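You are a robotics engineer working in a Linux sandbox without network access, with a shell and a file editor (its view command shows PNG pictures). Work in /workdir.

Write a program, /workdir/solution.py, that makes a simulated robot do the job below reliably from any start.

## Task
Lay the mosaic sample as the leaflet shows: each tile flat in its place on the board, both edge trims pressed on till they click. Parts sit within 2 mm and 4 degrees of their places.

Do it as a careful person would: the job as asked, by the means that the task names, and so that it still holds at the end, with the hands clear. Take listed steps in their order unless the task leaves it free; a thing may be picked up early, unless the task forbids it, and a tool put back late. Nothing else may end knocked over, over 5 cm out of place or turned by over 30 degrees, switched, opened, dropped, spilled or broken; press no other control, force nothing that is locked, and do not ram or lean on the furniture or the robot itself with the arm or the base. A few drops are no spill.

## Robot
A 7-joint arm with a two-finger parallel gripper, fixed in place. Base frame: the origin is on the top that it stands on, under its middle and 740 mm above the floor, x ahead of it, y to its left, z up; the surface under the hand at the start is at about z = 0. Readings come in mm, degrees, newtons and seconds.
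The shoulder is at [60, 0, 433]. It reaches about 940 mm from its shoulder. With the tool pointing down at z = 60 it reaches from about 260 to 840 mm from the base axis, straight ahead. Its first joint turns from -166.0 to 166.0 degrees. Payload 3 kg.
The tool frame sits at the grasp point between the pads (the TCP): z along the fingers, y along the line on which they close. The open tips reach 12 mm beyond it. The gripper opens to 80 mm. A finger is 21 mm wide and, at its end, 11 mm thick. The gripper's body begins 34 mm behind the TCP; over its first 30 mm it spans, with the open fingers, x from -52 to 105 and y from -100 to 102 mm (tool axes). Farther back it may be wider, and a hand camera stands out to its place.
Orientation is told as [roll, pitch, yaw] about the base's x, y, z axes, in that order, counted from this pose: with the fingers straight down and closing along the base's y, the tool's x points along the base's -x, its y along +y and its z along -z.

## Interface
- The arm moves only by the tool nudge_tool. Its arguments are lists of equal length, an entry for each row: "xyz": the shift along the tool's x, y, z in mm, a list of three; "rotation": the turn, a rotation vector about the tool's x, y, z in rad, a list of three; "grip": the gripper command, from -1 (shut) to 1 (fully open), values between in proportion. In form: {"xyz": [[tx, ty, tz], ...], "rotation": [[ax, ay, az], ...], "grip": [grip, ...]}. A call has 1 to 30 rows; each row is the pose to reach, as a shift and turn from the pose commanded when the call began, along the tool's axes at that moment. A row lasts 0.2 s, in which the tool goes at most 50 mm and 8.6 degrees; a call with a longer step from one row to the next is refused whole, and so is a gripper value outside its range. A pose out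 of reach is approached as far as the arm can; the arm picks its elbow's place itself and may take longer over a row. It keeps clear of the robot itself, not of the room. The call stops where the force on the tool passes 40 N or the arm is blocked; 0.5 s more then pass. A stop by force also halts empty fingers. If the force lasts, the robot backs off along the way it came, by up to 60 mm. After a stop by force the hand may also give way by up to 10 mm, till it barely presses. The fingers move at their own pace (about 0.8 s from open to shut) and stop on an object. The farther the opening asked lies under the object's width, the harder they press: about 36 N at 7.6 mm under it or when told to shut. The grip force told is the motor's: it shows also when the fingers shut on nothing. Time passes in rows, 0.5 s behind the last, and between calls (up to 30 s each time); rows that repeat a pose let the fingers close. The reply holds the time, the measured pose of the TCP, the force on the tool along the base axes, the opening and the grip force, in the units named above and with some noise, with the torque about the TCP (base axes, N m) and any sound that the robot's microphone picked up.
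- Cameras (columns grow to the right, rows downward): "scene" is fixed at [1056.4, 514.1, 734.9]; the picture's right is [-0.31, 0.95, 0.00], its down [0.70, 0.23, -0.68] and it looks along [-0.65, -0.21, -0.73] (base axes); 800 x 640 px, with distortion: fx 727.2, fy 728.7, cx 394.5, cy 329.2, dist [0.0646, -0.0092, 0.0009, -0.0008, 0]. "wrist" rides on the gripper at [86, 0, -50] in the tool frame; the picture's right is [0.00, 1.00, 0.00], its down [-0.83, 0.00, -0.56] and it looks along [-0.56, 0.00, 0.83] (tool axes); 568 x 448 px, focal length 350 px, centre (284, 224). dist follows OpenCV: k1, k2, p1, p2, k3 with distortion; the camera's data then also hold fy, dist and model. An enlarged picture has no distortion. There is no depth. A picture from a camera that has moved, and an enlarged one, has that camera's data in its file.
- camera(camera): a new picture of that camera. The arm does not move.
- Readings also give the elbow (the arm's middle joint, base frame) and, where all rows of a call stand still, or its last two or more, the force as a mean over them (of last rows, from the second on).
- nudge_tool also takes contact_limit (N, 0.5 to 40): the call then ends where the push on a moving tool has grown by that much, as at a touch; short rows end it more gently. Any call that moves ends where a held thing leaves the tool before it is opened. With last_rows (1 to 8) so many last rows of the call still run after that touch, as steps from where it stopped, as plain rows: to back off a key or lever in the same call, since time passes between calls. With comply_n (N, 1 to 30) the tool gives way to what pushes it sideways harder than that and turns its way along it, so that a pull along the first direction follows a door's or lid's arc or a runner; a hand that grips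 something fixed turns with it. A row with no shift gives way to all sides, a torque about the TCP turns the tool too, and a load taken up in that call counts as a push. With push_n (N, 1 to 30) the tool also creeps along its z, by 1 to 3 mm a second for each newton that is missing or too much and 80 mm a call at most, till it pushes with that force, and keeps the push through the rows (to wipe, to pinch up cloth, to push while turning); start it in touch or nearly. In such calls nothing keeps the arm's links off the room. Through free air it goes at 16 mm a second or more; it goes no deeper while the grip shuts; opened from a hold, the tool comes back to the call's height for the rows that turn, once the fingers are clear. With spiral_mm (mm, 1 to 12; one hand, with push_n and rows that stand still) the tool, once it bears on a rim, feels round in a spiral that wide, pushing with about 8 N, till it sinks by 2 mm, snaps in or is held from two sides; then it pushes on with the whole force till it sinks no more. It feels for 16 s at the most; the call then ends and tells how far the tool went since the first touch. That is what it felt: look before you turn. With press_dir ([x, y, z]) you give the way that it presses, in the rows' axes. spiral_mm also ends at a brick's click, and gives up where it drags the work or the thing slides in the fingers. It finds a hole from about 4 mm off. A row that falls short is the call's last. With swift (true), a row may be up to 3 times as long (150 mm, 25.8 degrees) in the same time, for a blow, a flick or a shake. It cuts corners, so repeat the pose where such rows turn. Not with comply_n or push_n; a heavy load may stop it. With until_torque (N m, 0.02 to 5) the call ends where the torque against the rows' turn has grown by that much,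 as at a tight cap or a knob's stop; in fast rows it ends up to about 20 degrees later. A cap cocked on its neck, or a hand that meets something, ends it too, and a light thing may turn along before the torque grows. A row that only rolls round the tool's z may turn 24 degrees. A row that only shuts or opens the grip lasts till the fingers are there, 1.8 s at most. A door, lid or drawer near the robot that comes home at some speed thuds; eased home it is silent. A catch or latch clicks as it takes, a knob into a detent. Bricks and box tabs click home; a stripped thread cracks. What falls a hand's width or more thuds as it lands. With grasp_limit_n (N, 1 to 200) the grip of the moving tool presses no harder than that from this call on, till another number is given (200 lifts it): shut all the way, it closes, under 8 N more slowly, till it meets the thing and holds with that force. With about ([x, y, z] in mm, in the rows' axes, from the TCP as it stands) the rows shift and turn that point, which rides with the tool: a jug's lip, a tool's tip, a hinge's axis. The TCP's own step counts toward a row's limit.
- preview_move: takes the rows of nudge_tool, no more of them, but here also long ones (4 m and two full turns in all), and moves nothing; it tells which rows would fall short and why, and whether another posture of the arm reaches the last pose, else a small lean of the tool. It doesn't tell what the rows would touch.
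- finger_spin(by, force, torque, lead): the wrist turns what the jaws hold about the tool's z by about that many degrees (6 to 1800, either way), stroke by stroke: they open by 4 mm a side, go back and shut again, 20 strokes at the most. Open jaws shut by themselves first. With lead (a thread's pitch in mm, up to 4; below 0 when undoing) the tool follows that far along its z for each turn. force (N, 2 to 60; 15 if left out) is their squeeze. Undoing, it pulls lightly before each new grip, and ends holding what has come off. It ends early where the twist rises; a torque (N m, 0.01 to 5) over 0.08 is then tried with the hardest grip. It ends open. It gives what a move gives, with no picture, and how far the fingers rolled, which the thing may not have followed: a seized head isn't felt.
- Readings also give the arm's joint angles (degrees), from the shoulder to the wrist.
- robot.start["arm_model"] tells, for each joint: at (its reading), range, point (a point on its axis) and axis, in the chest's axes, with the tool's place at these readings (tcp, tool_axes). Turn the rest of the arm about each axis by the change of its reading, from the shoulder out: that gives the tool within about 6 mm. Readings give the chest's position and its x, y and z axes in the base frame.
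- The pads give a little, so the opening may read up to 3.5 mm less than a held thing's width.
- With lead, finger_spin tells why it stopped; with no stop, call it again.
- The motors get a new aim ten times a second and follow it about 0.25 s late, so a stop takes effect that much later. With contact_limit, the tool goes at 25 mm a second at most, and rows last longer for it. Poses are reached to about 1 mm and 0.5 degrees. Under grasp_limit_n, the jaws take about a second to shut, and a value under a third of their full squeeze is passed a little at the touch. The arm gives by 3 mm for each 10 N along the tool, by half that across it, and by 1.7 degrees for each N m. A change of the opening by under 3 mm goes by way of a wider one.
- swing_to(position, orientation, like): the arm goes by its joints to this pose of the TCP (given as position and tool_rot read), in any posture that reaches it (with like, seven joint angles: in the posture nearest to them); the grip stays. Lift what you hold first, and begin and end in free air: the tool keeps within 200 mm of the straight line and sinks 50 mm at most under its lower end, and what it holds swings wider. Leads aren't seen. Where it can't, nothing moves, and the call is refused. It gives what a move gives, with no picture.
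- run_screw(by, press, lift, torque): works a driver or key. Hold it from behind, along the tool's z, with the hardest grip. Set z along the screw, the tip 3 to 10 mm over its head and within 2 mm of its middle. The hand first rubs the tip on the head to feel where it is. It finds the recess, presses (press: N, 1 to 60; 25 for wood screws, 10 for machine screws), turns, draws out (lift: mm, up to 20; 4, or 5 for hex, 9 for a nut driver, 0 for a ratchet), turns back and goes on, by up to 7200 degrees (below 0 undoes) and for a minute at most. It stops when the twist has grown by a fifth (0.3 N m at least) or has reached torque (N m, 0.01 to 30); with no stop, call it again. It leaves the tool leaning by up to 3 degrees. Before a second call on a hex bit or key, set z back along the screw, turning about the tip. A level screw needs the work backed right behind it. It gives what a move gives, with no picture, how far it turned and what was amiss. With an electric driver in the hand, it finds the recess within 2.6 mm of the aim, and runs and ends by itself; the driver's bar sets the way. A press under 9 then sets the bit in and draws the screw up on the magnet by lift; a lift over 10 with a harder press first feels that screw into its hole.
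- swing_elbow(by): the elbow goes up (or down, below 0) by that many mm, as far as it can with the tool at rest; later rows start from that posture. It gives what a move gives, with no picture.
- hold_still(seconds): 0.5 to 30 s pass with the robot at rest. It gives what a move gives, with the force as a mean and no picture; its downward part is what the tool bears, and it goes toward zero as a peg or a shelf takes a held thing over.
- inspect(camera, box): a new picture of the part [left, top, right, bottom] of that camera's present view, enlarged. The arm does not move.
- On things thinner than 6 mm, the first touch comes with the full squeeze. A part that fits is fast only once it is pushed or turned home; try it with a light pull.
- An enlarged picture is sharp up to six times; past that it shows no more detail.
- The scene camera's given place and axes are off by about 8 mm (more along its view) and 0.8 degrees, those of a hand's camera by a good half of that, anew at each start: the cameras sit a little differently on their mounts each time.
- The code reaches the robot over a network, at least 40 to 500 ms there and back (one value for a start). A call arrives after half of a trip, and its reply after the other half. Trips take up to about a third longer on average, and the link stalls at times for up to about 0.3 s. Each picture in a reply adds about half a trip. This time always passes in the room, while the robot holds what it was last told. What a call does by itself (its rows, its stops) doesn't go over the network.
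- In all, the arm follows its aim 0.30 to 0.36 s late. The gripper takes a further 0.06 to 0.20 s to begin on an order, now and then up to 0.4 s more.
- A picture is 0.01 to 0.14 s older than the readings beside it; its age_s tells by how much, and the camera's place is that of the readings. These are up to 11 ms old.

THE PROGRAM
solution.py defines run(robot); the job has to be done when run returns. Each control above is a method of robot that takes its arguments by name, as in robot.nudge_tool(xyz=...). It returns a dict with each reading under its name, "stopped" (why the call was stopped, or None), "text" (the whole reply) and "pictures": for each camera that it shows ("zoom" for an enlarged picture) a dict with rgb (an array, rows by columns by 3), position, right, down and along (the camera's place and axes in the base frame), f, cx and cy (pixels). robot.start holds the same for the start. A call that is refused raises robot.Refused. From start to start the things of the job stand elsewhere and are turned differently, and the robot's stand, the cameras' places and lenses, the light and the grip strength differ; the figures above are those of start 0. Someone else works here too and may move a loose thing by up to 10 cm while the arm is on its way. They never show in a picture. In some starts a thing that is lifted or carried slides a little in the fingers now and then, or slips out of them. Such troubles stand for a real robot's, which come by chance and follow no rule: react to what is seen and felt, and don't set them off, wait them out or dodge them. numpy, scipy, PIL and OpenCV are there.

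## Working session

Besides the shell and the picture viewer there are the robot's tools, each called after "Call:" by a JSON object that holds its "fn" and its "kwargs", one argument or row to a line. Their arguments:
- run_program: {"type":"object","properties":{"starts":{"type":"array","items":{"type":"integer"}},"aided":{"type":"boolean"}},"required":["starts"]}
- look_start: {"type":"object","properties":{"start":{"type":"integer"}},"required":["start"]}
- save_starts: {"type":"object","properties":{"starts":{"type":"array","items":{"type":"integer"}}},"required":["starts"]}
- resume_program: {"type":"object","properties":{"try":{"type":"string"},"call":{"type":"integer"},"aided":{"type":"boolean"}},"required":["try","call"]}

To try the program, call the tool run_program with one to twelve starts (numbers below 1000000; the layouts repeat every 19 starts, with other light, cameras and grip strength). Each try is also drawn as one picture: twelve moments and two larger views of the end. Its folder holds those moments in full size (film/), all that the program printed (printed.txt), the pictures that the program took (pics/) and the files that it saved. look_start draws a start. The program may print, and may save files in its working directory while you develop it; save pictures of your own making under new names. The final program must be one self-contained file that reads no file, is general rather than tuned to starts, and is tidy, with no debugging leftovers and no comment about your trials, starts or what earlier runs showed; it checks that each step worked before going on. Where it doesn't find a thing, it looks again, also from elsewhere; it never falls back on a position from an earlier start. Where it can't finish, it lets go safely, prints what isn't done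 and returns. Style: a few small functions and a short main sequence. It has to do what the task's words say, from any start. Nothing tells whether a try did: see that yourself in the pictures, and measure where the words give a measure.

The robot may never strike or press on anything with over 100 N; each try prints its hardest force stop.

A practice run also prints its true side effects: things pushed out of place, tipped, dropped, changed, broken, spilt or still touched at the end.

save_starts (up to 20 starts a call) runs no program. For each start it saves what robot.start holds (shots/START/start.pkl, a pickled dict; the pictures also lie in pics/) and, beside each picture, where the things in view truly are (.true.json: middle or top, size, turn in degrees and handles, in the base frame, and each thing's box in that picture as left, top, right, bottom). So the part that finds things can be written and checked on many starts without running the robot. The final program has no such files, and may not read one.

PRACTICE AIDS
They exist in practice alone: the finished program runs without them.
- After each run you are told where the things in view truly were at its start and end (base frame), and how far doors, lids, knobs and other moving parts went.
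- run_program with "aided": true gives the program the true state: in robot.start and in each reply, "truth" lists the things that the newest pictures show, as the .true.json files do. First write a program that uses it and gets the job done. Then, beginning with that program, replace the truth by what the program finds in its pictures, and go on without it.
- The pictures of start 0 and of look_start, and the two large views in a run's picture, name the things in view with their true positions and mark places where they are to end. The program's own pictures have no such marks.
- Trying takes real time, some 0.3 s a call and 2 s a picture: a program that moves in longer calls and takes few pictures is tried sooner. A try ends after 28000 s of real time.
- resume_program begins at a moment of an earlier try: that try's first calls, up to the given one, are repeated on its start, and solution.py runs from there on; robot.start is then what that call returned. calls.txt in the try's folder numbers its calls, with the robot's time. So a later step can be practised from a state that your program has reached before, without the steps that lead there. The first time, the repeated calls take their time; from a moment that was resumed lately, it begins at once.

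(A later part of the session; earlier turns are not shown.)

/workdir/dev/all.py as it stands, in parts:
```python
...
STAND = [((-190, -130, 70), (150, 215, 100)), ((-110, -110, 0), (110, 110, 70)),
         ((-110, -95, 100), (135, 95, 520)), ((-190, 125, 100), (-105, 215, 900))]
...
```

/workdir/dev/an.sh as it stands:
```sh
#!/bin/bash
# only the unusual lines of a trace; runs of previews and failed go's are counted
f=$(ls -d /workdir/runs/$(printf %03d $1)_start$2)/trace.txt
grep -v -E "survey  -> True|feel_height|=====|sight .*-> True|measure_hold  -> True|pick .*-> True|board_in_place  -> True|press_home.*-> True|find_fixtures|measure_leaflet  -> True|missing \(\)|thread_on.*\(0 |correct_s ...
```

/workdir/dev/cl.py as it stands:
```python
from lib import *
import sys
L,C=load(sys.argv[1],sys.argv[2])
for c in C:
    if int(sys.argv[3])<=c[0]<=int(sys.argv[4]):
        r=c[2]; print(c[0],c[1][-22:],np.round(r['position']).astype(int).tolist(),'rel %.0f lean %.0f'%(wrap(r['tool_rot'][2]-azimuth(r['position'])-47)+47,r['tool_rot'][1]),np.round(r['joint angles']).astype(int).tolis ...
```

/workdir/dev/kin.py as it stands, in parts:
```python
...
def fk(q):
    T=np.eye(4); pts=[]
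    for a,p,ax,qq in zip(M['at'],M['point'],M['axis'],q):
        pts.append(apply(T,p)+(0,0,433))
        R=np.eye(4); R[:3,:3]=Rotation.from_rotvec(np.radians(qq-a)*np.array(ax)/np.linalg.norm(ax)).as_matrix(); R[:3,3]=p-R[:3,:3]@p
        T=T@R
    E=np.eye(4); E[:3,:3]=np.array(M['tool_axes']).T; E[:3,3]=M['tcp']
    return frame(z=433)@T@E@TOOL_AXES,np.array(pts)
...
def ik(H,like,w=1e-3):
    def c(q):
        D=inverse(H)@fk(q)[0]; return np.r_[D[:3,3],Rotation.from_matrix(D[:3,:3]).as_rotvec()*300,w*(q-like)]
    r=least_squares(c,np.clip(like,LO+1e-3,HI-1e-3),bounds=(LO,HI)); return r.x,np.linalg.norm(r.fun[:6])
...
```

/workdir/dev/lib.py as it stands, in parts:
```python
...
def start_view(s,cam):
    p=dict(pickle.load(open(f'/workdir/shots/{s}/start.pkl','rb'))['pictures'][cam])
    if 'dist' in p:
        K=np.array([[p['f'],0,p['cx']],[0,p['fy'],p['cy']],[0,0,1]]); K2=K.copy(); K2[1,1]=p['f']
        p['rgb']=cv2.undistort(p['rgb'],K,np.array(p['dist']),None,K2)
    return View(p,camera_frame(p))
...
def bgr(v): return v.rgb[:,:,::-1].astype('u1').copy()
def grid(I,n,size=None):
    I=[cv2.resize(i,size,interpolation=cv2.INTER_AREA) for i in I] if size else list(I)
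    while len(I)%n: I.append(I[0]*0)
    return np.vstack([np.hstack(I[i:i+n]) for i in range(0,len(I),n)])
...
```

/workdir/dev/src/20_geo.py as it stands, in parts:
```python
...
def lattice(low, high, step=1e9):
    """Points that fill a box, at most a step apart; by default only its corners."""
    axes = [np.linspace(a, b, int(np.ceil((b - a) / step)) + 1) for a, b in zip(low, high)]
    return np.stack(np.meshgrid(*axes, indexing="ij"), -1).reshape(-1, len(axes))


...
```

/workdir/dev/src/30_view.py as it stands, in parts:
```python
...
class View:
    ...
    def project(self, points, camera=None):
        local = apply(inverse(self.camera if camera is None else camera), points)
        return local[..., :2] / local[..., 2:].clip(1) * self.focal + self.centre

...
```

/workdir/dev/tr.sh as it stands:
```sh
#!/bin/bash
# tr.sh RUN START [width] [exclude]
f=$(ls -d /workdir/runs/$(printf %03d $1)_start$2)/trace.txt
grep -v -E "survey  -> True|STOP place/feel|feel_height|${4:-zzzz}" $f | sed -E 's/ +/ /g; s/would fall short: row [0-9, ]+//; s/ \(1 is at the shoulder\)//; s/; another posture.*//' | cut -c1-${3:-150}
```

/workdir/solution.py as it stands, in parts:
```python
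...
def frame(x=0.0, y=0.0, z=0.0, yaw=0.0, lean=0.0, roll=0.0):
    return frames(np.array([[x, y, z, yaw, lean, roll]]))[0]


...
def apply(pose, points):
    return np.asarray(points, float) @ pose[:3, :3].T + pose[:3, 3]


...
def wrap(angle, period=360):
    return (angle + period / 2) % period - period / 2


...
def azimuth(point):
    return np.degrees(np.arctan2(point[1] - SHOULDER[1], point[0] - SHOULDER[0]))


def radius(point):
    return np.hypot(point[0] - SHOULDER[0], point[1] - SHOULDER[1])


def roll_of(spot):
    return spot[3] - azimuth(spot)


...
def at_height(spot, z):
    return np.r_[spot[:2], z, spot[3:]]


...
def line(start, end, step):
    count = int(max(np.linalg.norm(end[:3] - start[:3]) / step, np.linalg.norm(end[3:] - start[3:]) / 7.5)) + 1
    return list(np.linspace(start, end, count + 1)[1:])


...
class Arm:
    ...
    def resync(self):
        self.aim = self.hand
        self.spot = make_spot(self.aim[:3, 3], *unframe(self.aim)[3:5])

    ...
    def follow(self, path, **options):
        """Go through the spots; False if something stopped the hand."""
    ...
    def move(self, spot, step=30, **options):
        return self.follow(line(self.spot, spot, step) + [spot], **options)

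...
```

```bash
cd /workdir/dev; ./tr.sh 27 38 150 | sed -n '/teal long/,+22p' | head -40; python3 cl.py 27 38 120 170; sed -n 120,170p ../runs/027_start38/calls.txt | cut -c1-200
```

```text
 120 172 ===== 2 teal long tile [241.3 52.1 10. 156. 0. 0. ]
 123 177 swing (31.00 30.40 -21.90 132.50 -149.00 -21.80 6.50)
 126 184 sight teal long tile -> True (1.00 True [-0.03 -0.82 0.68] [235.5 46.7 10. 154.1 0. 0. ]) 
 127 184 preview row 1, 2, 3, 4, 5 (row 1: the arm would meet the robot's body; short by 8.0 mm and 2.0 degrees; another postur
 128 184 preview row 1, 2, 3, 4, 5, 6, 7 (row 1: the arm would meet the robot's body; short by 3.0 mm and 1.0 degrees; another 
 129 184 preview row 13 (row 13: the arm would meet the robot's body; short by 6.0 mm and 0.0 degrees
 141 204 measure_hold -> True (-1.04 0.50) 
 142 206 pick teal long tile G[235.5 46.7 15.5 154.1 0. ] o37 -> True 
 143 206 preview row 1, 2, 3 (row 1: the arm would meet the robot's body; short by 29.0 mm and 0.0 degrees
 144 206 preview row 1, 2, 3, 4 (row 1: the arm would meet the robot's body; short by 22.0 mm and 0.0 degrees
 145 206 preview row 1 (row 1: the arm would meet the robot's body; short by 13.0 mm and 0.0 degrees
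 146 206 preview row 1, 2 (row 1: the arm would meet the robot's body; short by 7.0 mm and 0.0 degrees
 147 206 preview row 1 (row 1: the arm would meet the robot's body; short by 13.0 mm and 0.0 degrees
 150 218 go [447.82 289.53 58. 135.98 0. ] -> False 
 152 219 go [448.63 288.75 58. -44.02 0. ] -> False 
 154 221 go [447.82 289.53 58. 135.98 0. ] -> False 
 156 222 go [448.63 288.75 58. -44.02 0. ] -> False 
 158 224 go [447.82 289.53 58. 135.98 0. ] -> False 
 160 225 go [448.63 288.75 58. -44.02 0. ] -> False 
 163 229 STOP set_down the force on the tool changed by as much (438.00 111.90 15.80) (-0.10 -0.40 0.30) 22.30
 165 236 set_down -> None 
 168 238 sight teal long tile -> True (0.99 True [-0.12 -0.8 0.52] [438.2 111.5 10. 155.2 0. 0. ]) 
 177 251 measure_hold -> True (-1.11 0.51) 
 178 253 pick teal long tile G[438.2 111.5 15.5 155.2 0. ] o37 -> True 
 180 255 go [448.2 289.17 58. 135.98 0. ] -> False 
 182 257 go [448.25 289.11 58. -44.02 0. ] -> False 
 184 258 go [448.2 289.17 58. 135.98 0. ] -> False 
 186 260 go [448.25 289.11 58. -44.02 0. ] -> False 
 188 261 go [448.2 289.17 58. 135.98 0. ] -> False 
 190 263 go [448.25 289.11 58. -44.02 0. ] -> False 
 195 273 set_down -> None 
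 198 275 sight teal long tile -> True (1.00 True [-0.09 -0.8 0.51] [435.7 99.7 10. 114.2 0. 0. ]) 
 205 286 measure_hold -> True (-0.08 0.56) 
 206 287 pick teal long tile G[435.7 99.7 15.5 114.2 0. ] o37 -> True 
 208 290 go [448.21 289.16 58. 135.98 0. ] -> False 
 210 291 go [448.24 289.12 58. -44.02 0. ] -> False 
 212 292 go [448.21 289.16 58. 135.98 0. ] -> False 
 214 294 go [448.24 289.12 58. -44.02 0. ] -> False 
 216 296 go [448.21 289.16 58. 135.98 0. ] -> False 
 218 297 go [448.24 289.12 58. -44.02 0. ] -> False 
120 171.7 s inspect
121 172.0 s preview_move
122 176.8 s nudge_tool
123 181.2 s swing_to
124 181.4 s preview_move
125 184.0 s nudge_tool
126 184.1 s inspect
127 185.5 s preview_move
128 185.7 s preview_move
129 185.8 s preview_move
130 185.9 s preview_move
131 190.9 s nudge_tool
132 192.2 s nudge_tool
133 194.8 s nudge_tool
134 196.0 s nudge_tool
135 197.2 s nudge_tool
136 198.3 s nudge_tool
137 199.5 s nudge_tool
138 200.7 s nudge_tool
139 201.8 s nudge_tool
140 204.0 s nudge_tool
141 204.1 s inspect
142 205.7 s nudge_tool
143 205.9 s preview_move
144 206.0 s preview_move
145 206.2 s preview_move
146 206.3 s preview_move
147 206.5 s preview_move
148 207.4 s nudge_tool
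149 215.6 s nudge_tool
150 217.8 s nudge_tool
151 218.1 s preview_move
152 219.4 s nudge_tool
153 219.8 s preview_move
154 220.9 s nudge_tool
155 221.2 s preview_move
156 222.4 s nudge_tool
157 222.7 s preview_move
158 223.9 s nudge_tool
159 224.2 s preview_move
160 225.3 s nudge_tool
161 226.7 s preview_move
162 228.6 s nudge_tool
163 232.7 s nudge_tool
164 234.0 s nudge_tool
165 235.6 s nudge_tool
166 235.9 s preview_move
167 237.5 s nudge_tool
168 237.6 s inspect
169 239.7 s preview_move
170 241.4 s nudge_toolTraceback (most recent call last):
  File "/workdir/dev/cl.py", line 3, in <module>
    L,C=load(sys.argv[1],sys.argv[2])
        ~~~~^^^^^^^^^^^^^^^^^^^^^^^^^
  File "/workdir/dev/lib.py", line 26, in load
    L,C=pickle.load(open(d+'/log.pkl','rb'))
                    ~~~~^^^^^^^^^^^^^^^^^^^
FileNotFoundError: [Errno 2] No such file or directory: '/workdir/runs/027_start38/log.pkl'
```

```bash
cd /workdir/dev; ls -la ../runs/027_start*/log.pkl; ./tr.sh 27 54 150 | sed -n '/white long/,+32p' | head -50; python3 cl.py 27 54 59 100
```

```text
-rw-r--r-- 1 agent agent 34309951 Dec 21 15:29 ../runs/027_start43/log.pkl
-rw-r--r-- 1 agent agent 32176557 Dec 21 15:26 ../runs/027_start45/log.pkl
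-rw-r--r-- 1 agent agent  6353738 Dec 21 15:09 ../runs/027_start46/log.pkl
-rw-r--r-- 1 agent agent 35748551 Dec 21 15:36 ../runs/027_start49/log.pkl
-rw-r--r-- 1 agent agent 10963916 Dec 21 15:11 ../runs/027_start54/log.pkl
 47 82 ===== 0 white long tile [221.2 -15.2 10. 54. 0. 0. ]
 51 89 swing (10.60 30.30 -23.10 132.90 -147.50 -21.80 -45.70)
 54 96 sight white long tile -> True (1.00 True [ 0.71 -0.35 -0.83] [221.7 -13.6 10. 54.3 0. 0. ]) 
 55 96 preview row 8 (row 8: the arm would meet the robot's body; short by 24.0 mm and 0.0 degrees; no clear posture reaches 
 56 96 preview row 10 (row 10: the arm would meet the robot's body; short by 22.0 mm and 0.0 degrees; no clear posture reache
 57 96 preview row 20 (row 20: the arm would meet the robot's body; short by 17.0 mm and 0.0 degrees; no clear posture reache
 58 96 preview row 25 (row 25: the arm would meet the robot's body; short by 19.0 mm and 0.0 degrees; no clear posture reache
 59 96 preview row 22 (row 22: the arm would meet the robot's body; short by 20.0 mm and 0.0 degrees; no clear posture reache
 59 96 go [221.75 -13.62 38.5 159.27 0. ] -> False 
 65 109 pick white long tile G[221.7 -13.6 16.4 149.3 -12. ] o64.81812228969167 -> False 
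 70 120 set_down -> None 
 73 122 sight white long tile -> True (1.00 True [ 0.73 -0.35 -0.76] [298.9 165.7 10. 99. 0. 0. ]) 
 81 135 measure_hold -> True (-0.85 0.49) 
 82 136 pick white long tile G[298.9 165.7 15.5 189. 0. ] o63 -> True 
 84 139 go [487.09 -10.29 58. 90.31 0. ] -> False 
 86 140 go [487.1 -11.33 58. -89.69 0. ] -> False 
 88 142 go [487.09 -10.29 58. 90.31 0. ] -> False 
 90 143 go [487.1 -11.33 58. -89.69 0. ] -> False 
 92 144 go [487.09 -10.29 58. 90.31 0. ] -> False 
 94 145 go [487.1 -11.33 58. -89.69 0. ] -> False 
 97 149 STOP set_down the force on the tool changed by as much (309.70 178.70 15.30) (0.20 0.40 0.60) 48.40
 99 156 set_down -> None 
 105 165 sight white long tile -> True (1.00 True [ 0.8 -0.38 -1.07] [309.7 178.5 10. 99.9 0. 0. ]) 
 115 179 measure_hold -> True (-0.44 0.57) 
 116 181 pick white long tile G[309.7 178.5 15.5 99.9 0. ] o37 -> True 
 119 185 board_in_place -> True ([0.17 0.07 0.19] [0.05 0.05 0.06] 0.90) 
 134 205 press_home white long tile -> True ((0.20) ) 
 139 212 ===== 1 blue large tile [486.7 251.8 10. 72. 0. 0. ]
 142 216 sight blue large tile -> True (1.00 True [-0.28 -0.54 0.2 ] [484.5 252.6 10. 72.8 0. 0. ]) 
 156 235 measure_hold -> True (-0.53 0.52) 
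 157 237 pick blue large tile G[484.5 252.6 15.5 72.8 0. ] o63 -> True 
 160 240 board_in_place -> True ([0.16 0.05 0.24] [0.07 0.08 0.08] 0.98) 
 179 266 press_home blue large tile -> True ((0.10) ) 
61 go [222, -14, 40] rel 154 lean -12 [-35, 40, 4, 155, -133, 4, -47] 65.1 F0
62 pick [222, -14, 40] rel 154 lean -12 [-35, 40, 4, 155, -133, 4, -47] 65.1 F1
63 pick [222, -13, 17] rel 154 lean -12 [-38, 45, 6, 152, -135, 7, -46] 65.1 F1
64 pick [222, -14, 16] rel 154 lean -12 [-38, 46, 6, 152, -135, 7, -46] 48.3 F1
65 pick [222, -13, 58] rel 154 lean -12 [-32, 36, 2, 157, -131, 1, -49] 48.3 F1
67 set_down/go [302, 166, 58] rel 154 lean -12 [49, 45, -27, 134, -124, -28, -37] 48.3 F0
68 set_down [302, 166, 17] rel 154 lean -12 [43, 51, -21, 132, -119, -23, -42] 48.3 F0
69 set_down [302, 166, 16] rel 154 lean -12 [43, 51, -21, 132, -119, -23, -42] 62.3 F1
70 set_down [302, 166, 58] rel 154 lean -12 [49, 45, -27, 134, -123, -28, -37] 62.3 F1
72 sight/go [303, 166, 90] rel 149 lean -0 [37, 29, -17, 148, -117, -9, -44] 62.3 F1
75 go [299, 166, 41] rel 154 lean -0 [19, 38, 2, 143, -126, 1, -43] 62.3 F1
76 pick [299, 166, 41] rel 154 lean -0 [19, 38, 2, 143, -126, 1, -43] 62.3 F0
77 pick [299, 166, 16] rel 154 lean -0 [15, 42, 5, 141, -129, 5, -41] 62.3 F1
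78 pick/settle [299, 166, 16] rel 154 lean -0 [15, 42, 5, 141, -129, 5, -41] 62.3 F1
79 pick/settle [299, 166, 15] rel 154 lean -0 [14, 43, 5, 141, -129, 5, -41] 62.3 F1
80 pick [299, 166, 15] rel 154 lean -0 [15, 43, 5, 141, -129, 5, -41] 48.4 F1
82 pick [299, 167, 59] rel 154 lean -0 [22, 34, -2, 146, -122, -1, -46] 48.4 F1
84 place/carry/go [390, 118, 130] rel 154 lean 0 [52, 35, -44, 138, -122, -28, -34] 48.4 F0
86 place/carry/go [390, 118, 130] rel 154 lean 0 [52, 35, -44, 138, -122, -28, -34] 48.4 F1
88 place/carry/go [390, 118, 130] rel 154 lean 0 [52, 35, -44, 138, -122, -28, -34] 48.4 F1
90 place/carry/go [390, 118, 130] rel 154 lean 0 [52, 35, -44, 138, -122, -28, -34] 48.4 F1
92 place/carry/go [390, 118, 130] rel 154 lean 0 [52, 35, -44, 138, -122, -28, -34] 48.4 F1
94 place/carry/go [390, 118, 130] rel 154 lean 0 [52, 35, -44, 138, -122, -28, -34] 48.4 F1
96 set_down/go [310, 179, 60] rel 154 lean -0 [29, 35, -7, 144, -118, -5, -48] 48.4 F1
97 set_down [310, 179, 15] rel 154 lean -0 [19, 43, 3, 139, -125, 2, -44] 48.4 F1
98 set_down [309, 178, 14] rel 154 lean -0 [18, 43, 3, 138, -125, 2, -44] 62.3 F0
99 set_down [310, 178, 56] rel 154 lean -0 [27, 35, -6, 144, -118, -4, -49] 62.3 F1
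```

```bash
cd /workdir/dev; sed -n 80,100p ../runs/027_start54/calls.txt; grep -c swing_to ../runs/027_start*/calls.txt; grep -i refus ../runs/027_start*/calls.txt | head; for s in 43 45 49; do ./an.sh 27 $s 140 ; echo; done | head -120
```

```text
80 134.8 s nudge_tool
81 134.8 s inspect
82 136.5 s nudge_tool
83 136.7 s preview_move
84 138.8 s nudge_tool
85 139.1 s preview_move
86 140.2 s nudge_tool
87 140.4 s preview_move
88 141.5 s nudge_tool
89 141.7 s preview_move
90 142.8 s nudge_tool
91 143.0 s preview_move
92 144.1 s nudge_tool
93 144.3 s preview_move
94 145.4 s nudge_tool
95 147.0 s preview_move
96 149.1 s nudge_tool
97 153.1 s nudge_tool
98 154.4 s nudge_tool
99 155.9 s nudge_tool
100 156.2 s preview_move
../runs/027_start38/calls.txt:26
../runs/027_start43/calls.txt:26
../runs/027_start44/calls.txt:32
../runs/027_start45/calls.txt:12
../runs/027_start46/calls.txt:14
../runs/027_start49/calls.txt:68
../runs/027_start54/calls.txt:10
../runs/027_start56/calls.txt:98
 17 29 swing (-72.30 -0.80 21.70 163.80 1.10 17.00 -99.00)
 29 48 measure_board 1 -> True ([ 1.44 -5.02 -0.23 -2.91 -3. -1.8 -0.22 -0.05 -0.21] 0.96 7 3) 
 38 65 noted 10 missing (teal long tile gold edge trim)
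 43 78 noted 5 missing (gold edge trim)
 44 78 noted 8 missing (gold edge trim)
 50 94 noted 5 missing (gold edge trim)
 51 94 noted 11 missing (gold edge trim)
 66 129 swing (-55.50 30.70 -24.40 132.90 -145.80 -22.40 -13.20)
   (0 previews, 0 body ; 3 go failed 86 161 go [ 284.86 -261.29 58. 0.11 0. ] -> False )
 91 173 set_down -> None 
   (0 previews, 0 body ; 3 go failed 108 197 go [ 285.79 -261.29 58. 0.11 0. ] -> False )
 113 209 set_down -> None 
   (0 previews, 0 body ; 3 go failed 130 233 go [ 285.86 -261.29 58. 0.11 0. ] -> False )
 135 245 set_down -> None 
   (0 previews, 0 body ; 3 go failed 156 274 go [ 285.47 -261.29 58. 0.11 0. ] -> False )
 161 286 set_down -> None 
   (0 previews, 0 body ; 3 go failed 181 313 go [ 285.09 -261.29 58. 0.11 0. ] -> False )
 186 325 set_down -> None 
   (0 previews, 0 body ; 3 go failed 204 349 go [ 285.21 -261.29 58. 0.11 0. ] -> False )
 209 360 set_down -> None 
   (0 previews, 0 body ; 3 go failed 230 389 go [ 285.51 -261.29 58. 0.11 0. ] -> False )
 235 400 set_down -> None 
   (0 previews, 0 body ; 3 go failed 252 424 go [ 285.77 -261.29 58. 0.11 0. ] -> False )
 257 435 set_down -> None 
   (0 previews, 0 body ; 3 go failed 274 459 go [ 285.22 -261.29 58. 0.11 0. ] -> False )
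 279 472 set_down -> None 
 361 600 swing (-53.00 30.40 -22.50 132.70 -148.10 -22.00 -12.70)
   (31 previews, 31 body ; 6 go failed 394 608 go [ 124.81 -162.69 41.37 89.79 -20. ] -> False )
 401 635 pick teal long tile G[ 124. -165.6 17.4 84.8 -20. ] o42.033671826955626 -> False 
 406 645 set_down -> None 
   (2 previews, 0 body joint 5, 6 ; 0 go failed)
 534 849 pick grey long tile G[ 621.3 -141.1 15.5 -28.3 0. ] o37 -> False 
 583 932 swing (-76.40 30.20 -21.80 132.70 -149.20 -21.60 -61.40)
   (0 previews, 0 body ; 10 go failed 614 977 go [ 326.69 -347.76 58. 117.99 0. ] -> False )
 619 989 set_down -> None 
   (0 previews, 0 body ; 10 go failed 652 1030 go [ 322.88 -345.2 58. 118.89 0. ] -> False )
 657 1041 set_down -> None 
 716 1134 swing (-95.10 30.60 -24.10 132.80 -146.40 -22.40 -54.70)
   (0 previews, 0 body ; 3 go failed 741 1175 go [ 402.07 -222.06 58. 0.11 0. ] -> False )
 746 1186 set_down -> None 
 752 1197 swing (-55.70 30.50 -23.10 132.60 -148.10 -22.10 33.80)
   (0 previews, 0 body ; 2 go failed 772 1230 go [ 402.12 -221.98 58. -89.89 0. ] -> False )
 926 1462 swing (-8.30 30.70 -25.60 133.30 -144.80 -22.30 -54.30)
   (0 previews, 0 body ; 3 go failed 940 1488 go [ 334.99 -282.7 58. 0.11 0. ] -> False )
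 945 1498 set_down -> None 

 30 37 measure_board 1 -> True ([ 1.03 -1.19 0.07 2.59 0.51 5.73 -0.19 -0.29 0.08] 0.99 8 3) [4.5]
 37 52 noted 11 missing (gold edge trim)
 47 73 swing (56.60 30.60 -24.90 133.20 -145.00 -22.20 92.00)
   (5 previews, 5 body ; 1 go failed 52 77 go [187.84 178.3 90. 104.88 0. ] -> False )
 58 88 swing (37.70 30.60 24.00 133.00 146.30 -22.10 -14.70)
   (5 previews, 5 body ; 1 go failed 63 92 go [187.84 178.3 90. -75.12 0. ] -> False )
 70 108 swing (57.20 30.80 -25.70 133.30 -143.90 -22.60 -59.00)
   (5 previews, 5 body ; 1 go failed 75 110 go [187.84 178.3 90. 254.88 0. ] -> False )
 84 127 pick white long tile G[188.2 177.3 17.4 200.2 -20. ] o37.0 -> False 
   (4 previews, 0 body joint 5, 6 ; 1 go failed 88 127 go [168.22 317.28 58. 217.24 -20. ] -> False )
 93 138 set_down -> None 
   (0 previews, 0 body ; 6 go failed 120 168 go [436.92 231.57 58. 39.89 0. ] -> False )
 125 178 set_down -> None 
   (0 previews, 0 body ; 6 go failed 149 203 go [437.32 231.9 58. 39.89 0. ] -> False )
 154 213 set_down -> None 
   (0 previews, 0 body ; 6 go failed 179 240 go [436.99 231.63 58. 39.89 0. ] -> False )
 184 250 set_down -> None 
   (0 previews, 0 body ; 6 go failed 207 274 go [436.99 231.62 58. 39.89 0. ] -> False )
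 212 284 set_down -> None 
   (0 previews, 0 body ; 6 go failed 236 309 go [436.85 231.5 58. 39.89 0. ] -> False )
 241 318 set_down -> None 
   (0 previews, 0 body ; 6 go failed 266 346 go [437.23 231.83 58. 39.89 0. ] -> False )
 271 356 set_down -> None 
   (0 previews, 0 body ; 6 go failed 295 381 go [436.68 231.36 58. 39.89 0. ] -> False )
 300 391 set_down -> None 
   (0 previews, 0 body ; 6 go failed 325 418 go [437.04 231.66 58. 39.89 0. ] -> False )
 330 428 set_down -> None 
   (0 previews, 0 body ; 6 go failed 357 458 go [437.19 231.79 58. 39.89 0. ] -> False )
 362 469 set_down -> None 
 452 589 swing (36.20 30.40 -24.00 133.20 -146.30 -21.80 88.20)
   (0 previews, 0 body ; 6 go failed 479 623 go [459.37 266.23 58. 129.89 0. ] -> False )
 484 633 set_down -> None 
   (0 previews, 0 body ; 6 go failed 510 661 go [459.33 266.28 58. -50.11 0. ] -> False )
 515 671 set_down -> None 
   (0 previews, 0 body ; 6 go failed 544 702 go [458.6 267.15 58. -50.11 0. ] -> False )
 549 711 set_down -> None 
   (0 previews, 0 body ; 6 go failed 575 739 go [458.9 266.79 58. -50.11 0. ] -> False )
 580 749 set_down -> None 
 846 1118 pick blue long tile G[637.8 528.7 16.4 234.8 12. ] o37.0 -> False 
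 851 1127 set_down -> None 
1012 1339 STOP place/thread_on the force on the tool changed by as much (427.70 319.60 40.50) (-0.30 -0.40 0.40) 13.60
1024 1354 STOP place/thread_on the force on the tool changed by as much (427.00 319.20 40.50) (0.00 -0.40 1.10) 13.60
1029 1362 thread_on [428.03 319.93 58. 39.89 0. ] -> None (1.30 39.50) 

 30 49 measure_board 1 -> True ([ 2.33 -0.06 -0.53 -2.54 -1.3 6.36 0.23 0.29 -0.01] 0.99 8 4) [5.0]
 46 89 swing (-9.70 30.50 -22.80 132.70 -148.10 -22.00 -59.50)
   (4 previews, 4 body ; 1 go failed 50 93 go [209.16 -71.23 90. 180. 0. ] -> False )
 56 105 swing (-16.90 30.60 -22.80 132.50 -148.10 -22.20 -6.70)
   (10 previews, 10 body ; 2 go failed 69 113 go [211.95 -70.15 38.5 156.75 0. ] -> False )
 75 132 swing (-8.50 30.40 -23.50 133.10 -146.90 -21.80 -77.10)
   (9 previews, 9 body ; 1 go failed 79 136 go [211.95 -70.15 38.5 196.75 0. ] -> False )
 90 151 swing (-9.40 30.40 -22.30 132.60 -149.00 -21.90 -29.90)
   (9 previews, 9 body ; 1 go failed 94 156 go [215.07 -71.83 38.5 151.75 0. ] -> False )
 105 170 swing (-9.10 30.40 -22.50 132.60 -148.70 -21.90 -25.00)
   (4 previews, 4 body ; 1 go failed 109 174 go [211.95 -70.15 40.42 146.75 -12. ] -> False )
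 116 194 swing (-41.40 30.60 23.70 132.90 146.90 -22.10 -16.10)
   (4 previews, 4 body ; 1 go failed 120 197 go [ 211.95 -70.15 40.42 -153.25 -12. ] -> False )
 127 217 swing (-8.70 30.50 -23.20 132.80 -147.30 -22.00 -41.30)
   (9 previews, 9 body ; 1 go failed 131 221 go [211.95 -70.15 38.5 161.75 0. ] -> False )
 142 235 swing (-4.40 30.80 -26.40 133.80 -142.40 -22.40 -84.60)
   (10 previews, 10 body ; 1 go failed 147 240 go [216.95 -65.76 38.5 201.75 0. ] -> False )
 158 254 swing (-9.00 30.40 -22.70 132.80 -148.10 -21.80 -35.60)
   (8 previews, 8 body ; 1 go failed 162 259 go [214.85 -71.4 38.5 156.75 0. ] -> False )
 172 273 swing (-10.30 30.20 -20.80 132.30 -151.20 -21.50 -32.50)
   (9 previews, 9 body ; 1 go failed 176 277 go [209.05 -68.91 38.5 156.75 0. ] -> False )
 187 292 swing (-10.20 30.30 -21.20 132.40 -150.60 -21.60 -23.20)
   (9 previews, 9 body ; 1 go failed 191 296 go [217.16 -73.57 38.5 146.75 0. ] -> False )
 202 311 swing (-8.20 30.50 -23.70 132.90 -146.80 -22.00 -22.00)
   (9 previews, 9 body ; 1 go failed 206 315 go [211.95 -70.15 41.37 141.75 -20. ] -> False )
 217 330 swing (-8.50 30.60 -23.30 132.50 -147.90 -22.20 -30.80)
   (8 previews, 8 body ; 2 go failed 225 343 go [211.95 -70.15 40.42 201.75 -12. ] -> False )
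 234 364 swing (-39.00 30.40 22.20 132.60 148.90 -22.00 -17.10)
   (4 previews, 4 body ; 1 go failed 238 367 go [ 214.3 -67.95 40.42 -153.25 -12. ] -> False )
 245 388 swing (-9.90 30.30 -21.50 132.50 -149.80 -21.70 -44.10)
```

```bash
cd /workdir/dev; cat > p4.py <<'E'

def run(robot):
    arm = Arm(robot); arm.opening = 0
    def sw(spot, like):
        try:
            arm.reply = robot.swing_to(position=list(map(float, spot[:3])), orientation=[0, 0, float(wrap(spot[3]))], **({} if like is None else {'like': like})); arm.resync()
            print('ok', np.round(arm.reply['joint angles']), arm.reply['text'][:100] if arm.reply['stopped'] else '', arm.width); return True
        except robot.Refused as e:
            print('REFUSED', spot.round(), e); return False
    print(arm.spot, arm.reply['joint angles'])
    h = azimuth(arm.spot); r = roll_of(arm.spot)
    for z in (130, 160, 200, 260):
        if sw(at_height(arm.spot, z), [h, 15, 0, 145, 0, 20, -r]): break
E
cat src/*.py p4.py > ../solution.py
```

```text
(no output)
```

Call:
{"fn": "resume_program", "kwargs": {
  "try": "027_start54",
  "call": 84
}}

```text
start 54: the program ran to its end; ended at 140 s after 4 calls; force stops 0; side effects: ms tile1 is still touched; picture: runs/028_start54/film.png
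truly, at the start (base frame, mm): sample board middle [379.0, -21.0, 11.0], turned 179.0 degrees; large mosaic tile middle [485.0, 253.0, 5.0], turned 73.0 degrees; long mosaic tile middle [222.0, -13.0, 5.0], turned -126.0 degrees; small mosaic tile middle [628.0, 232.0, 5.0], turned 124.0 degrees; long mosaic tile middle [179.0, 125.0, 5.0], turned -175.0 degrees; long mosaic tile middle [639.0, 10.0, 5.0], turned 14.0 degrees; large mosaic tile middle [381.0, 212.0, 5.0], turned -33.0 degrees; long mosaic tile middle [247.0, 225.0, 5.0], turned 32.0 degrees; small mosaic tile middle [249.0, 159.0, 5.0], turned 95.0 degrees; small mosaic tile middle [464.0, 172.0, 5.0], turned -131.0 degrees; long mosaic tile middle [574.0, 155.0, 5.0], turned 171.0 degrees; edge trim middle [421.0, 103.0, 6.0], turned 3.0 degrees; edge trim middle [741.0, 50.0, 6.0], turned 119.0 degrees; leaflet middle [378.0, 414.0, 133.0], turned 4.0 degrees
truly, at the end (base frame, mm): sample board middle [434.0, -37.0, 11.0], turned -180.0 degrees; large mosaic tile middle [485.0, 253.0, 5.0], turned 73.0 degrees; long mosaic tile middle [390.0, 118.0, 120.0], turned -96.0 degrees; small mosaic tile middle [628.0, 232.0, 5.0], turned 124.0 degrees; long mosaic tile middle [179.0, 125.0, 5.0], turned -175.0 degrees; long mosaic tile middle [639.0, 10.0, 5.0], turned 14.0 degrees; large mosaic tile middle [381.0, 212.0, 5.0], turned -33.0 degrees; long mosaic tile middle [247.0, 225.0, 5.0], turned 32.0 degrees; small mosaic tile middle [249.0, 159.0, 5.0], turned 95.0 degrees; small mosaic tile middle [464.0, 172.0, 5.0], turned -131.0 degrees; long mosaic tile middle [574.0, 155.0, 5.0], turned 171.0 degrees; edge trim middle [421.0, 103.0, 6.0], turned 3.0 degrees; edge trim middle [741.0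, 50.0, 6.0], turned 119.0 degrees; leaflet middle [378.0, 414.0, 133.0], turned 4.0 degrees
[ 3.89800000e+02  1.18500000e+02  1.30300000e+02  1.74000000e+02
 -1.27222187e-14] [52.8, 35.3, -43.8, 137.5, -121.2, -28.0, -34.9]
REFUSED [390. 118. 130. 174.  -0.] it found no way there; nothing moved
REFUSED [390. 118. 160. 174.  -0.] it found no way there; nothing moved
REFUSED [390. 118. 200. 174.  -0.] it found no way there; nothing moved
REFUSED [390. 118. 260. 174.  -0.] it found no way there; nothing moved
```

```bash
cd /workdir/dev; cat > k2.py <<'E'
from kin import *
def show(q,q2):
    D=[fk(q+(q2-q)*k)[0] for k in np.linspace(0,1,21)]; P=np.array([d[:3,3] for d in D])
    u=(P[-1]-P[0]); n=np.linalg.norm(u); t=np.clip((P-P[0])@u/max(n*n,1e-6),0,1); dev=np.linalg.norm(P-P[0]-t[:,None]*u,axis=1).max()
    return 'tilt %.0f dev %.0f zmin %.0f zmax %.0f rmin %.0f rmax %.0f side %.0f'%(max(np.degrees(np.arccos(min(1,d[2,2]))) for d in D),dev,P[:,2].min(),P[:,2].max(),min(map(radius,P)),max(map(radius,P)),abs(P[:,1]).max())
q=np.array([52.8, 35.3, -43.8, 137.5, -121.2, -28.0, -34.9]); H=fk(q)[0]
q2,e=ik(H,np.array([20,15,0,145,0,20,-154]),1e-2); print(q2.round(),show(q,q2))
for z in (90,130):
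  for r1,r2 in ((350,350),(300,350),(300,400),(260,350),(260,400),(220,350),(220,400)):
    a,_=ik(frame(60+r1,0,z,150),np.array([0,27,0,145,-145,-15,-5]),1e-2); b,_=ik(frame(60+r2,0,z,150),np.array([0,15,0,145,0,20,-150]),1e-2)
    print(z,r1,r2,a.round(),b.round(),show(a,b))
E
python3 k2.py
cat > p4.py <<'E'

def run(robot):
    arm = Arm(robot); arm.opening = 0; np.set_printoptions(suppress=True)
    def sw(spot, like):
        try:
            arm.reply = robot.swing_to(position=list(map(float, spot[:3])), orientation=[0, 0, float(wrap(spot[3]))], **({} if like is None else {'like': like})); arm.resync()
            print('ok', round(radius(spot)), spot[2], np.round(arm.reply['joint angles']), arm.reply['text'][:100] if arm.reply['stopped'] else '', arm.width); return True
        except robot.Refused as e:
            print('REFUSED', round(radius(arm.spot)), round(radius(spot)), spot[2], np.round(arm.reply['joint angles'])); return False
    h = azimuth(arm.spot); r = roll_of(arm.spot)
    at = lambda rr, z: np.r_[apply(frame(60, 0, z, h), (rr, 0, 0)), h + r, 0]
    plain, swung = [h, 15, 0, 145, 0, 20, -r], [h, 27, 0, 145, -145, -15, -r + 145]
    sw(at(350, 130), swung)
    for r1 in (350, 300, 260, 220):
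        if arm.side: arm.move(at(r1, 130))
        else: sw(at(r1, 130), swung)
        if arm.side:
            any(sw(at(r2, 130), plain) for r2 in (350, 400))
E
cat src/*.py p4.py > ../solution.py
```

```text
[  19.   15.    0.  162.    0.    3. -154.] tilt 13 dev 78 zmin 124 zmax 131 rmin 351 rmax 418 side 183
90 350 350 [   8.   36.  -15.  130. -150.  -17.   -3.] [   0.   25.    0.  159.    0.   -4. -150.] tilt 10 dev 98 zmin 90 zmax 100 rmin 350 rmax 410 side 86
90 300 350 [   3.   31.  -10.  140. -149.  -11.   -6.] [   0.   25.    0.  159.    0.   -4. -150.] tilt 6 dev 77 zmin 90 zmax 97 rmin 300 rmax 379 side 76
90 300 400 [   3.   31.  -10.  140. -149.  -11.   -6.] [   0.   27.    0.  151.    0.    2. -150.] tilt 7 dev 65 zmin 90 zmax 96 rmin 300 rmax 417 side 65
90 260 350 [  -3.   28.   -5.  147. -151.   -5.   -8.] [   0.   25.    0.  159.    0.   -4. -150.] tilt 4 dev 71 zmin 90 zmax 95 rmin 260 rmax 361 side 70
90 260 400 [  -3.   28.   -5.  147. -151.   -5.   -8.] [   0.   27.    0.  151.    0.    2. -150.] tilt 4 dev 58 zmin 90 zmax 92 rmin 260 rmax 403 side 58
90 220 350 [ -10.   26.   -0.  154. -154.   -0.   -6.] [   0.   25.    0.  159.    0.   -4. -150.] tilt 3 dev 67 zmin 90 zmax 93 rmin 220 rmax 351 side 67
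90 220 400 [ -10.   26.   -0.  154. -154.   -0.   -6.] [   0.   27.    0.  151.    0.    2. -150.] tilt 1 dev 54 zmin 89 zmax 90 rmin 220 rmax 400 side 54
130 350 350 [  12.   30.  -18.  132. -155.  -21.    3.] [   0.   15.    0.  162.    0.    3. -150.] tilt 14 dev 107 zmin 129 zmax 144 rmin 350 rmax 423 side 89
130 300 350 [  10.   25.  -17.  142. -154.  -16.   -0.] [   0.   15.    0.  162.    0.    3. -150.] tilt 10 dev 82 zmin 130 zmax 140 rmin 300 rmax 392 side 79
130 300 400 [  10.   25.  -17.  142. -154.  -16.   -0.] [   0.   19.    0.  154.    0.    8. -150.] tilt 12 dev 70 zmin 129 zmax 139 rmin 300 rmax 428 side 70
130 260 350 [   7.   21.  -14.  149. -153.  -11.   -3.] [   0.   15.    0.  162.    0.    3. -150.] tilt 8 dev 70 zmin 130 zmax 136 rmin 260 rmax 371 side 70
130 260 400 [   7.   21.  -14.  149. -153.  -11.   -3.] [   0.   19.    0.  154.    0.    8. -150.] tilt 9 dev 60 zmin 129 zmax 135 rmin 260 rmax 411 side 60
130 220 350 [   1.   18.  -10.  157. -153.   -7.   -6.] [   0.   15.    0.  162.    0.    3. -150.] tilt 5 dev 61 zmin 130 zmax 133 rmin 220 rmax 356 side 61
130 220 400 [   1.   18.  -10.  157. -153.   -7.   -6.] [   0.   19.    0.  154.    0.    8. -150.] tilt 7 dev 50 zmin 128 zmax 132 rmin 220 rmax 401 side 50
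```

Call:
{"fn": "resume_program", "kwargs": {
  "try": "027_start54",
  "call": 84
}}

```text
start 54: the program ran to its end; ended at 147 s after 13 calls; force stops 0; side effects: ms tile1 is still touched; picture: runs/029_start54/film.png
truly, at the start (base frame, mm): sample board middle [379.0, -21.0, 11.0], turned 179.0 degrees; large mosaic tile middle [485.0, 253.0, 5.0], turned 73.0 degrees; long mosaic tile middle [222.0, -13.0, 5.0], turned -126.0 degrees; small mosaic tile middle [628.0, 232.0, 5.0], turned 124.0 degrees; long mosaic tile middle [179.0, 125.0, 5.0], turned -175.0 degrees; long mosaic tile middle [639.0, 10.0, 5.0], turned 14.0 degrees; large mosaic tile middle [381.0, 212.0, 5.0], turned -33.0 degrees; long mosaic tile middle [247.0, 225.0, 5.0], turned 32.0 degrees; small mosaic tile middle [249.0, 159.0, 5.0], turned 95.0 degrees; small mosaic tile middle [464.0, 172.0, 5.0], turned -131.0 degrees; long mosaic tile middle [574.0, 155.0, 5.0], turned 171.0 degrees; edge trim middle [421.0, 103.0, 6.0], turned 3.0 degrees; edge trim middle [741.0, 50.0, 6.0], turned 119.0 degrees; leaflet middle [378.0, 414.0, 133.0], turned 4.0 degrees
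truly, at the end (base frame, mm): sample board middle [434.0, -37.0, 11.0], turned -180.0 degrees; large mosaic tile middle [485.0, 253.0, 5.0], turned 73.0 degrees; long mosaic tile middle [268.0, 73.0, 117.0], turned -96.0 degrees; small mosaic tile middle [628.0, 232.0, 5.0], turned 124.0 degrees; long mosaic tile middle [179.0, 125.0, 5.0], turned -175.0 degrees; long mosaic tile middle [639.0, 10.0, 5.0], turned 14.0 degrees; large mosaic tile middle [381.0, 212.0, 5.0], turned -33.0 degrees; long mosaic tile middle [247.0, 225.0, 5.0], turned 32.0 degrees; small mosaic tile middle [249.0, 159.0, 5.0], turned 95.0 degrees; small mosaic tile middle [464.0, 172.0, 5.0], turned -131.0 degrees; long mosaic tile middle [574.0, 155.0, 5.0], turned 171.0 degrees; edge trim middle [421.0, 103.0, 6.0], turned 3.0 degrees; edge trim middle [741.0, 50.0, 6.0], turned 119.0 degrees; leaflet middle [378.0, 414.0, 133.0], turned 4.0 degrees
ok 350 130.0 [  36.   30.  -23.  133. -149.  -22.   -8.]  48.3
REFUSED 350 350 130.0 [  35.   30.  -22.  133. -149.  -22.   -8.]
REFUSED 350 400 130.0 [  35.   30.  -22.  133. -149.  -22.   -8.]
REFUSED 300 350 130.0 [  32.   25.  -20.  142. -148.  -16.  -11.]
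REFUSED 300 400 130.0 [  32.   25.  -20.  142. -148.  -16.  -11.]
REFUSED 260 350 130.0 [  28.   21.  -17.  150. -148.  -12.  -14.]
REFUSED 260 400 130.0 [  28.   21.  -17.  150. -148.  -12.  -14.]
REFUSED 220 350 130.0 [  20.   17.  -12.  157. -148.   -7.  -17.]
REFUSED 220 400 130.0 [  20.   17.  -12.  157. -148.   -7.  -17.]
```

```bash
cd /workdir/dev; cat > p4.py <<'E'

def run(robot):
    arm = Arm(robot); arm.opening = 0; np.set_printoptions(suppress=True)
    def sw(name, spot, like):
        try:
            arm.reply = robot.swing_to(position=list(map(float, spot[:3])), orientation=[0, 0, float(wrap(spot[3]))], **({} if like is None else {'like': like})); arm.resync()
            print(name, 'ok', round(radius(spot)), spot[2], np.round(arm.reply['joint angles']), arm.reply['text'][:100] if arm.reply['stopped'] else '', arm.width); return True
        except robot.Refused as e:
            print(name, 'REFUSED', round(radius(arm.spot)), round(radius(spot)), spot[2], np.round(arm.reply['joint angles']), e); return False
    h = azimuth(arm.spot); r = roll_of(arm.spot)
    at = lambda rr, z, dh=0, dr=0: np.r_[apply(frame(60, 0, z, h + dh), (rr, 0, 0)), h + r + dh + dr, 0]
    plain, swung = [h, 15, 0, 145, 0, 20, -r], [h, 27, 0, 145, -145, -15, -r + 145]
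    sw('swung aside', at(300, 130, -30), swung)
    sw('swung back', at(300, 130), swung)
    sw('far plain', at(550, 200), plain)
    sw('swung', at(300, 130), swung)
    for j5 in (-110, -75, -40, 0):
        sw('step %d' % j5, at(300, 130), [h + j5 / 8, 20, 0, 155, j5, -5, -r - j5])
    sw('swung', at(300, 130), swung)
    sw('plain with J7 kept', at(350, 130, 0, -145), [h, 15, 0, 145, 0, 20, -r + 145])
    sw('swung', at(300, 130), swung)
    sw('free', at(550, 200), None)
E
cat src/*.py p4.py > ../solution.py
```

```text
(no output)
```

Call:
{"fn": "resume_program", "kwargs": {
  "try": "027_start54",
  "call": 84
}}

```text
start 54: the program ran to its end; ended at 148 s after 12 calls; force stops 0; side effects: ms tile1 is still touched; picture: runs/030_start54/film.png
truly, at the start (base frame, mm): sample board middle [379.0, -21.0, 11.0], turned 179.0 degrees; large mosaic tile middle [485.0, 253.0, 5.0], turned 73.0 degrees; long mosaic tile middle [222.0, -13.0, 5.0], turned -126.0 degrees; small mosaic tile middle [628.0, 232.0, 5.0], turned 124.0 degrees; long mosaic tile middle [179.0, 125.0, 5.0], turned -175.0 degrees; long mosaic tile middle [639.0, 10.0, 5.0], turned 14.0 degrees; large mosaic tile middle [381.0, 212.0, 5.0], turned -33.0 degrees; long mosaic tile middle [247.0, 225.0, 5.0], turned 32.0 degrees; small mosaic tile middle [249.0, 159.0, 5.0], turned 95.0 degrees; small mosaic tile middle [464.0, 172.0, 5.0], turned -131.0 degrees; long mosaic tile middle [574.0, 155.0, 5.0], turned 171.0 degrees; edge trim middle [421.0, 103.0, 6.0], turned 3.0 degrees; edge trim middle [741.0, 50.0, 6.0], turned 119.0 degrees; leaflet middle [378.0, 414.0, 133.0], turned 4.0 degrees
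truly, at the end (base frame, mm): sample board middle [434.0, -37.0, 11.0], turned -180.0 degrees; large mosaic tile middle [485.0, 253.0, 5.0], turned 73.0 degrees; long mosaic tile middle [343.0, 101.0, 120.0], turned -96.0 degrees; small mosaic tile middle [628.0, 232.0, 5.0], turned 124.0 degrees; long mosaic tile middle [179.0, 125.0, 5.0], turned -175.0 degrees; long mosaic tile middle [639.0, 10.0, 5.0], turned 14.0 degrees; large mosaic tile middle [381.0, 212.0, 5.0], turned -33.0 degrees; long mosaic tile middle [247.0, 225.0, 5.0], turned 32.0 degrees; small mosaic tile middle [249.0, 159.0, 5.0], turned 95.0 degrees; small mosaic tile middle [464.0, 172.0, 5.0], turned -131.0 degrees; long mosaic tile middle [574.0, 155.0, 5.0], turned 171.0 degrees; edge trim middle [421.0, 103.0, 6.0], turned 3.0 degrees; edge trim middle [741.0, 50.0, 6.0], turned 119.0 degrees; leaflet middle [378.0, 414.0, 133.0], turned 4.0 degrees
swung aside ok 300 130.0 [   2.   25.  -19.  142. -149.  -16.  -10.]  48.3
swung back ok 300 130.0 [  31.   25.  -18.  142. -152.  -16.   -7.]  48.3
far plain REFUSED 301 550 200.0 [  31.   25.  -18.  142. -152.  -16.   -7.] it found no way there; nothing moved
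swung ok 300 130.0 [  31.   25.  -18.  142. -152.  -16.   -7.]  48.3
step -110 ok 300 130.0 [  37.   26.  -26.  144. -139.  -17.  -21.]  48.3
step -75 REFUSED 300 300 130.0 [  37.   26.  -26.  144. -139.  -17.  -21.] it found no way there; nothing moved
step -40 REFUSED 300 300 130.0 [  37.   26.  -26.  144. -139.  -17.  -21.] it found no way there; nothing moved
step 0 REFUSED 300 300 130.0 [  37.   26.  -26.  144. -139.  -17.  -21.] it found no way there; nothing moved
swung ok 300 130.0 [  36.   26.  -26.  144. -139.  -17.  -21.]  48.3
plain with J7 kept REFUSED 300 350 130.0 [  36.   26.  -26.  144. -139.  -17.  -21.] it found no way there; nothing moved
swung ok 300 130.0 [  36.   26.  -26.  144. -139.  -17.  -21.]  48.3
free REFUSED 300 550 200.0 [  36.   26.  -26.  144. -139.  -17.  -21.] it found no way there; nothing moved
```

```bash
cd /workdir/dev; python3 - <<'E'
s=open('p4.py').read(); i=s.index("    sw('swung aside'")
open('p4.py','w').write(s[:i]+'''    sw('swung', at(300, 130), swung)
    arm.move(at(220, 90))
    sw('swung', at(220, 90), [h - 10, 26, 0, 154, -154, 0, -r + 145])
    if not sw('flat', at(400, 90), [h, 27, 0, 151, 0, 2, -r]):
        centre = apply(frame(60, 0, 90, h), (306, 0, 0))
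        for k in range(1, 7):
            a = 180 + 30 * k
            ok = arm.follow(line(arm.spot, np.r_[centre + 88 * frame(yaw=h + a)[:3, 0], h + r, 0], 20))
            print(a, ok, np.round(arm.reply['joint angles']))
''')
E
cat src/*.py p4.py > ../solution.py
```

```text
(no output)
```

Call:
{"fn": "resume_program", "kwargs": {
  "try": "027_start54",
  "call": 84
}}

```text
start 54: the program ran to its end; ended at 149 s after 4 calls; force stops 0; side effects: ms tile1 is still touched; picture: runs/031_start54/film.png
truly, at the start (base frame, mm): sample board middle [379.0, -21.0, 11.0], turned 179.0 degrees; large mosaic tile middle [485.0, 253.0, 5.0], turned 73.0 degrees; long mosaic tile middle [222.0, -13.0, 5.0], turned -126.0 degrees; small mosaic tile middle [628.0, 232.0, 5.0], turned 124.0 degrees; long mosaic tile middle [179.0, 125.0, 5.0], turned -175.0 degrees; long mosaic tile middle [639.0, 10.0, 5.0], turned 14.0 degrees; large mosaic tile middle [381.0, 212.0, 5.0], turned -33.0 degrees; long mosaic tile middle [247.0, 225.0, 5.0], turned 32.0 degrees; small mosaic tile middle [249.0, 159.0, 5.0], turned 95.0 degrees; small mosaic tile middle [464.0, 172.0, 5.0], turned -131.0 degrees; long mosaic tile middle [574.0, 155.0, 5.0], turned 171.0 degrees; edge trim middle [421.0, 103.0, 6.0], turned 3.0 degrees; edge trim middle [741.0, 50.0, 6.0], turned 119.0 degrees; leaflet middle [378.0, 414.0, 133.0], turned 4.0 degrees
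truly, at the end (base frame, mm): sample board middle [434.0, -37.0, 11.0], turned -180.0 degrees; large mosaic tile middle [485.0, 253.0, 5.0], turned 73.0 degrees; long mosaic tile middle [437.0, 135.0, 78.0], turned -96.0 degrees; small mosaic tile middle [628.0, 232.0, 5.0], turned 124.0 degrees; long mosaic tile middle [179.0, 125.0, 5.0], turned -175.0 degrees; long mosaic tile middle [639.0, 10.0, 5.0], turned 14.0 degrees; large mosaic tile middle [381.0, 212.0, 5.0], turned -33.0 degrees; long mosaic tile middle [247.0, 225.0, 5.0], turned 32.0 degrees; small mosaic tile middle [249.0, 159.0, 5.0], turned 95.0 degrees; small mosaic tile middle [464.0, 172.0, 5.0], turned -131.0 degrees; long mosaic tile middle [574.0, 155.0, 5.0], turned 171.0 degrees; edge trim middle [421.0, 103.0, 6.0], turned 3.0 degrees; edge trim middle [741.0, 50.0, 6.0], turned 119.0 degrees; leaflet middle [378.0, 414.0, 133.0], turned 4.0 degrees
swung ok 300 130.0 [  39.   26.  -30.  145. -133.  -17.  -27.]  48.3
swung ok 220 90.0 [   8.   26.    0.  154. -150.    0.  -16.]  48.3
flat ok 400 90.0 [  18.   27.    0.  151.   -6.    2. -149.]  48.3
```

```bash
cd /workdir/dev; cat > t13.py <<'E'
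from t10 import *
I=[]
for s in (7,8,18,14):
    v=start_view(s,'scene'); im=bgr(v)
    for lo,hi in STAND:
        P=lattice(lo,hi)
        for a,b in itertools.combinations(P,2):
            if (a!=b).sum()==1: cv2.line(im,*[tuple(map(int,u)) for u in v.project(np.array([a,b]))],(0,0,255),1)
    u=v.project(np.array([60,40,100.])).astype(int); im=cv2.copyMakeBorder(im,200,200,200,200,0)[u[1]+200-130:u[1]+200+130,u[0]+200-170:u[0]+200+170]
    I.append(cv2.resize(im,None,fx=2,fy=2,interpolation=cv2.INTER_CUBIC))
cv2.imwrite('/workdir/v/a.png',grid(I,2))
E
python3 t13.py; ./tr.sh 27 45 200 | sed -n '/white long/,+22p' | head -22
```

```text
 44 69 ===== 0 white long tile [187.8 178.3 10. 21. 0. 0. ]
 47 73 swing (56.60 30.60 -24.90 133.20 -145.00 -22.20 92.00)
 48 77 preview row 5, 6, 7 (row 5: the arm would meet the robot's body; short by 6.0 mm and 0.0 degrees; no clear posture rea
 49 77 preview row 7, 8, 9 (row 7: the arm would meet the robot's body; short by 13.0 mm and 0.0 degrees; no clear posture re
 50 77 preview row 10, 11 (row 10: the arm would meet the robot's body; short by 26.0 mm and 0.0 degrees; no clear posture re
 51 77 preview row 14, 15 (row 14: the arm would meet the robot's body; short by 29.0 mm and 0.0 degrees; no clear posture re
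 52 77 preview row 11, 12 (row 11: the arm would meet the robot's body; short by 27.0 mm and 0.0 degrees; no clear posture re
 52 77 go [187.84 178.3 90. 104.88 0. ] -> False 
 58 88 swing (37.70 30.60 24.00 133.00 146.30 -22.10 -14.70)
 59 92 preview row 5, 6, 7 (row 5: the arm would meet the robot's body; short by 8.0 mm and 0.0 degrees; no clear posture rea
 60 92 preview row 7, 8, 9 (row 7: the arm would meet the robot's body; short by 13.0 mm and 0.0 degrees; no clear posture re
 61 92 preview row 10, 11 (row 10: the arm would meet the robot's body; short by 26.0 mm and 0.0 degrees; no clear posture re
 62 92 preview row 14, 15 (row 14: the arm would meet the robot's body; short by 29.0 mm and 0.0 degrees; no clear posture re
 63 92 preview row 7, 8, 9 (row 7: the arm would meet the robot's body; short by 3.0 mm and 0.0 degrees; no clear posture rea
 63 92 go [187.84 178.3 90. -75.12 0. ] -> False 
 70 108 swing (57.20 30.80 -25.70 133.30 -143.90 -22.60 -59.00)
 71 110 preview row 5, 6, 7 (row 5: the arm would meet the robot's body; short by 8.0 mm and 0.0 degrees; no clear posture rea
 72 110 preview row 7, 8, 9 (row 7: the arm would meet the robot's body; short by 14.0 mm and 0.0 degrees; no clear posture re
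 73 110 preview row 11, 12 (row 11: the arm would meet the robot's body; short by 26.0 mm and 0.0 degrees; no clear posture re
 74 110 preview row 15, 16 (row 15: the arm would meet the robot's body; short by 27.0 mm and 0.0 degrees; no clear posture re
 75 110 preview row 12, 13 (row 12: the arm would meet the robot's body; short by 25.0 mm and 0.0 degrees; no clear posture re
 75 110 go [187.84 178.3 90. 254.88 0. ] -> False 
```

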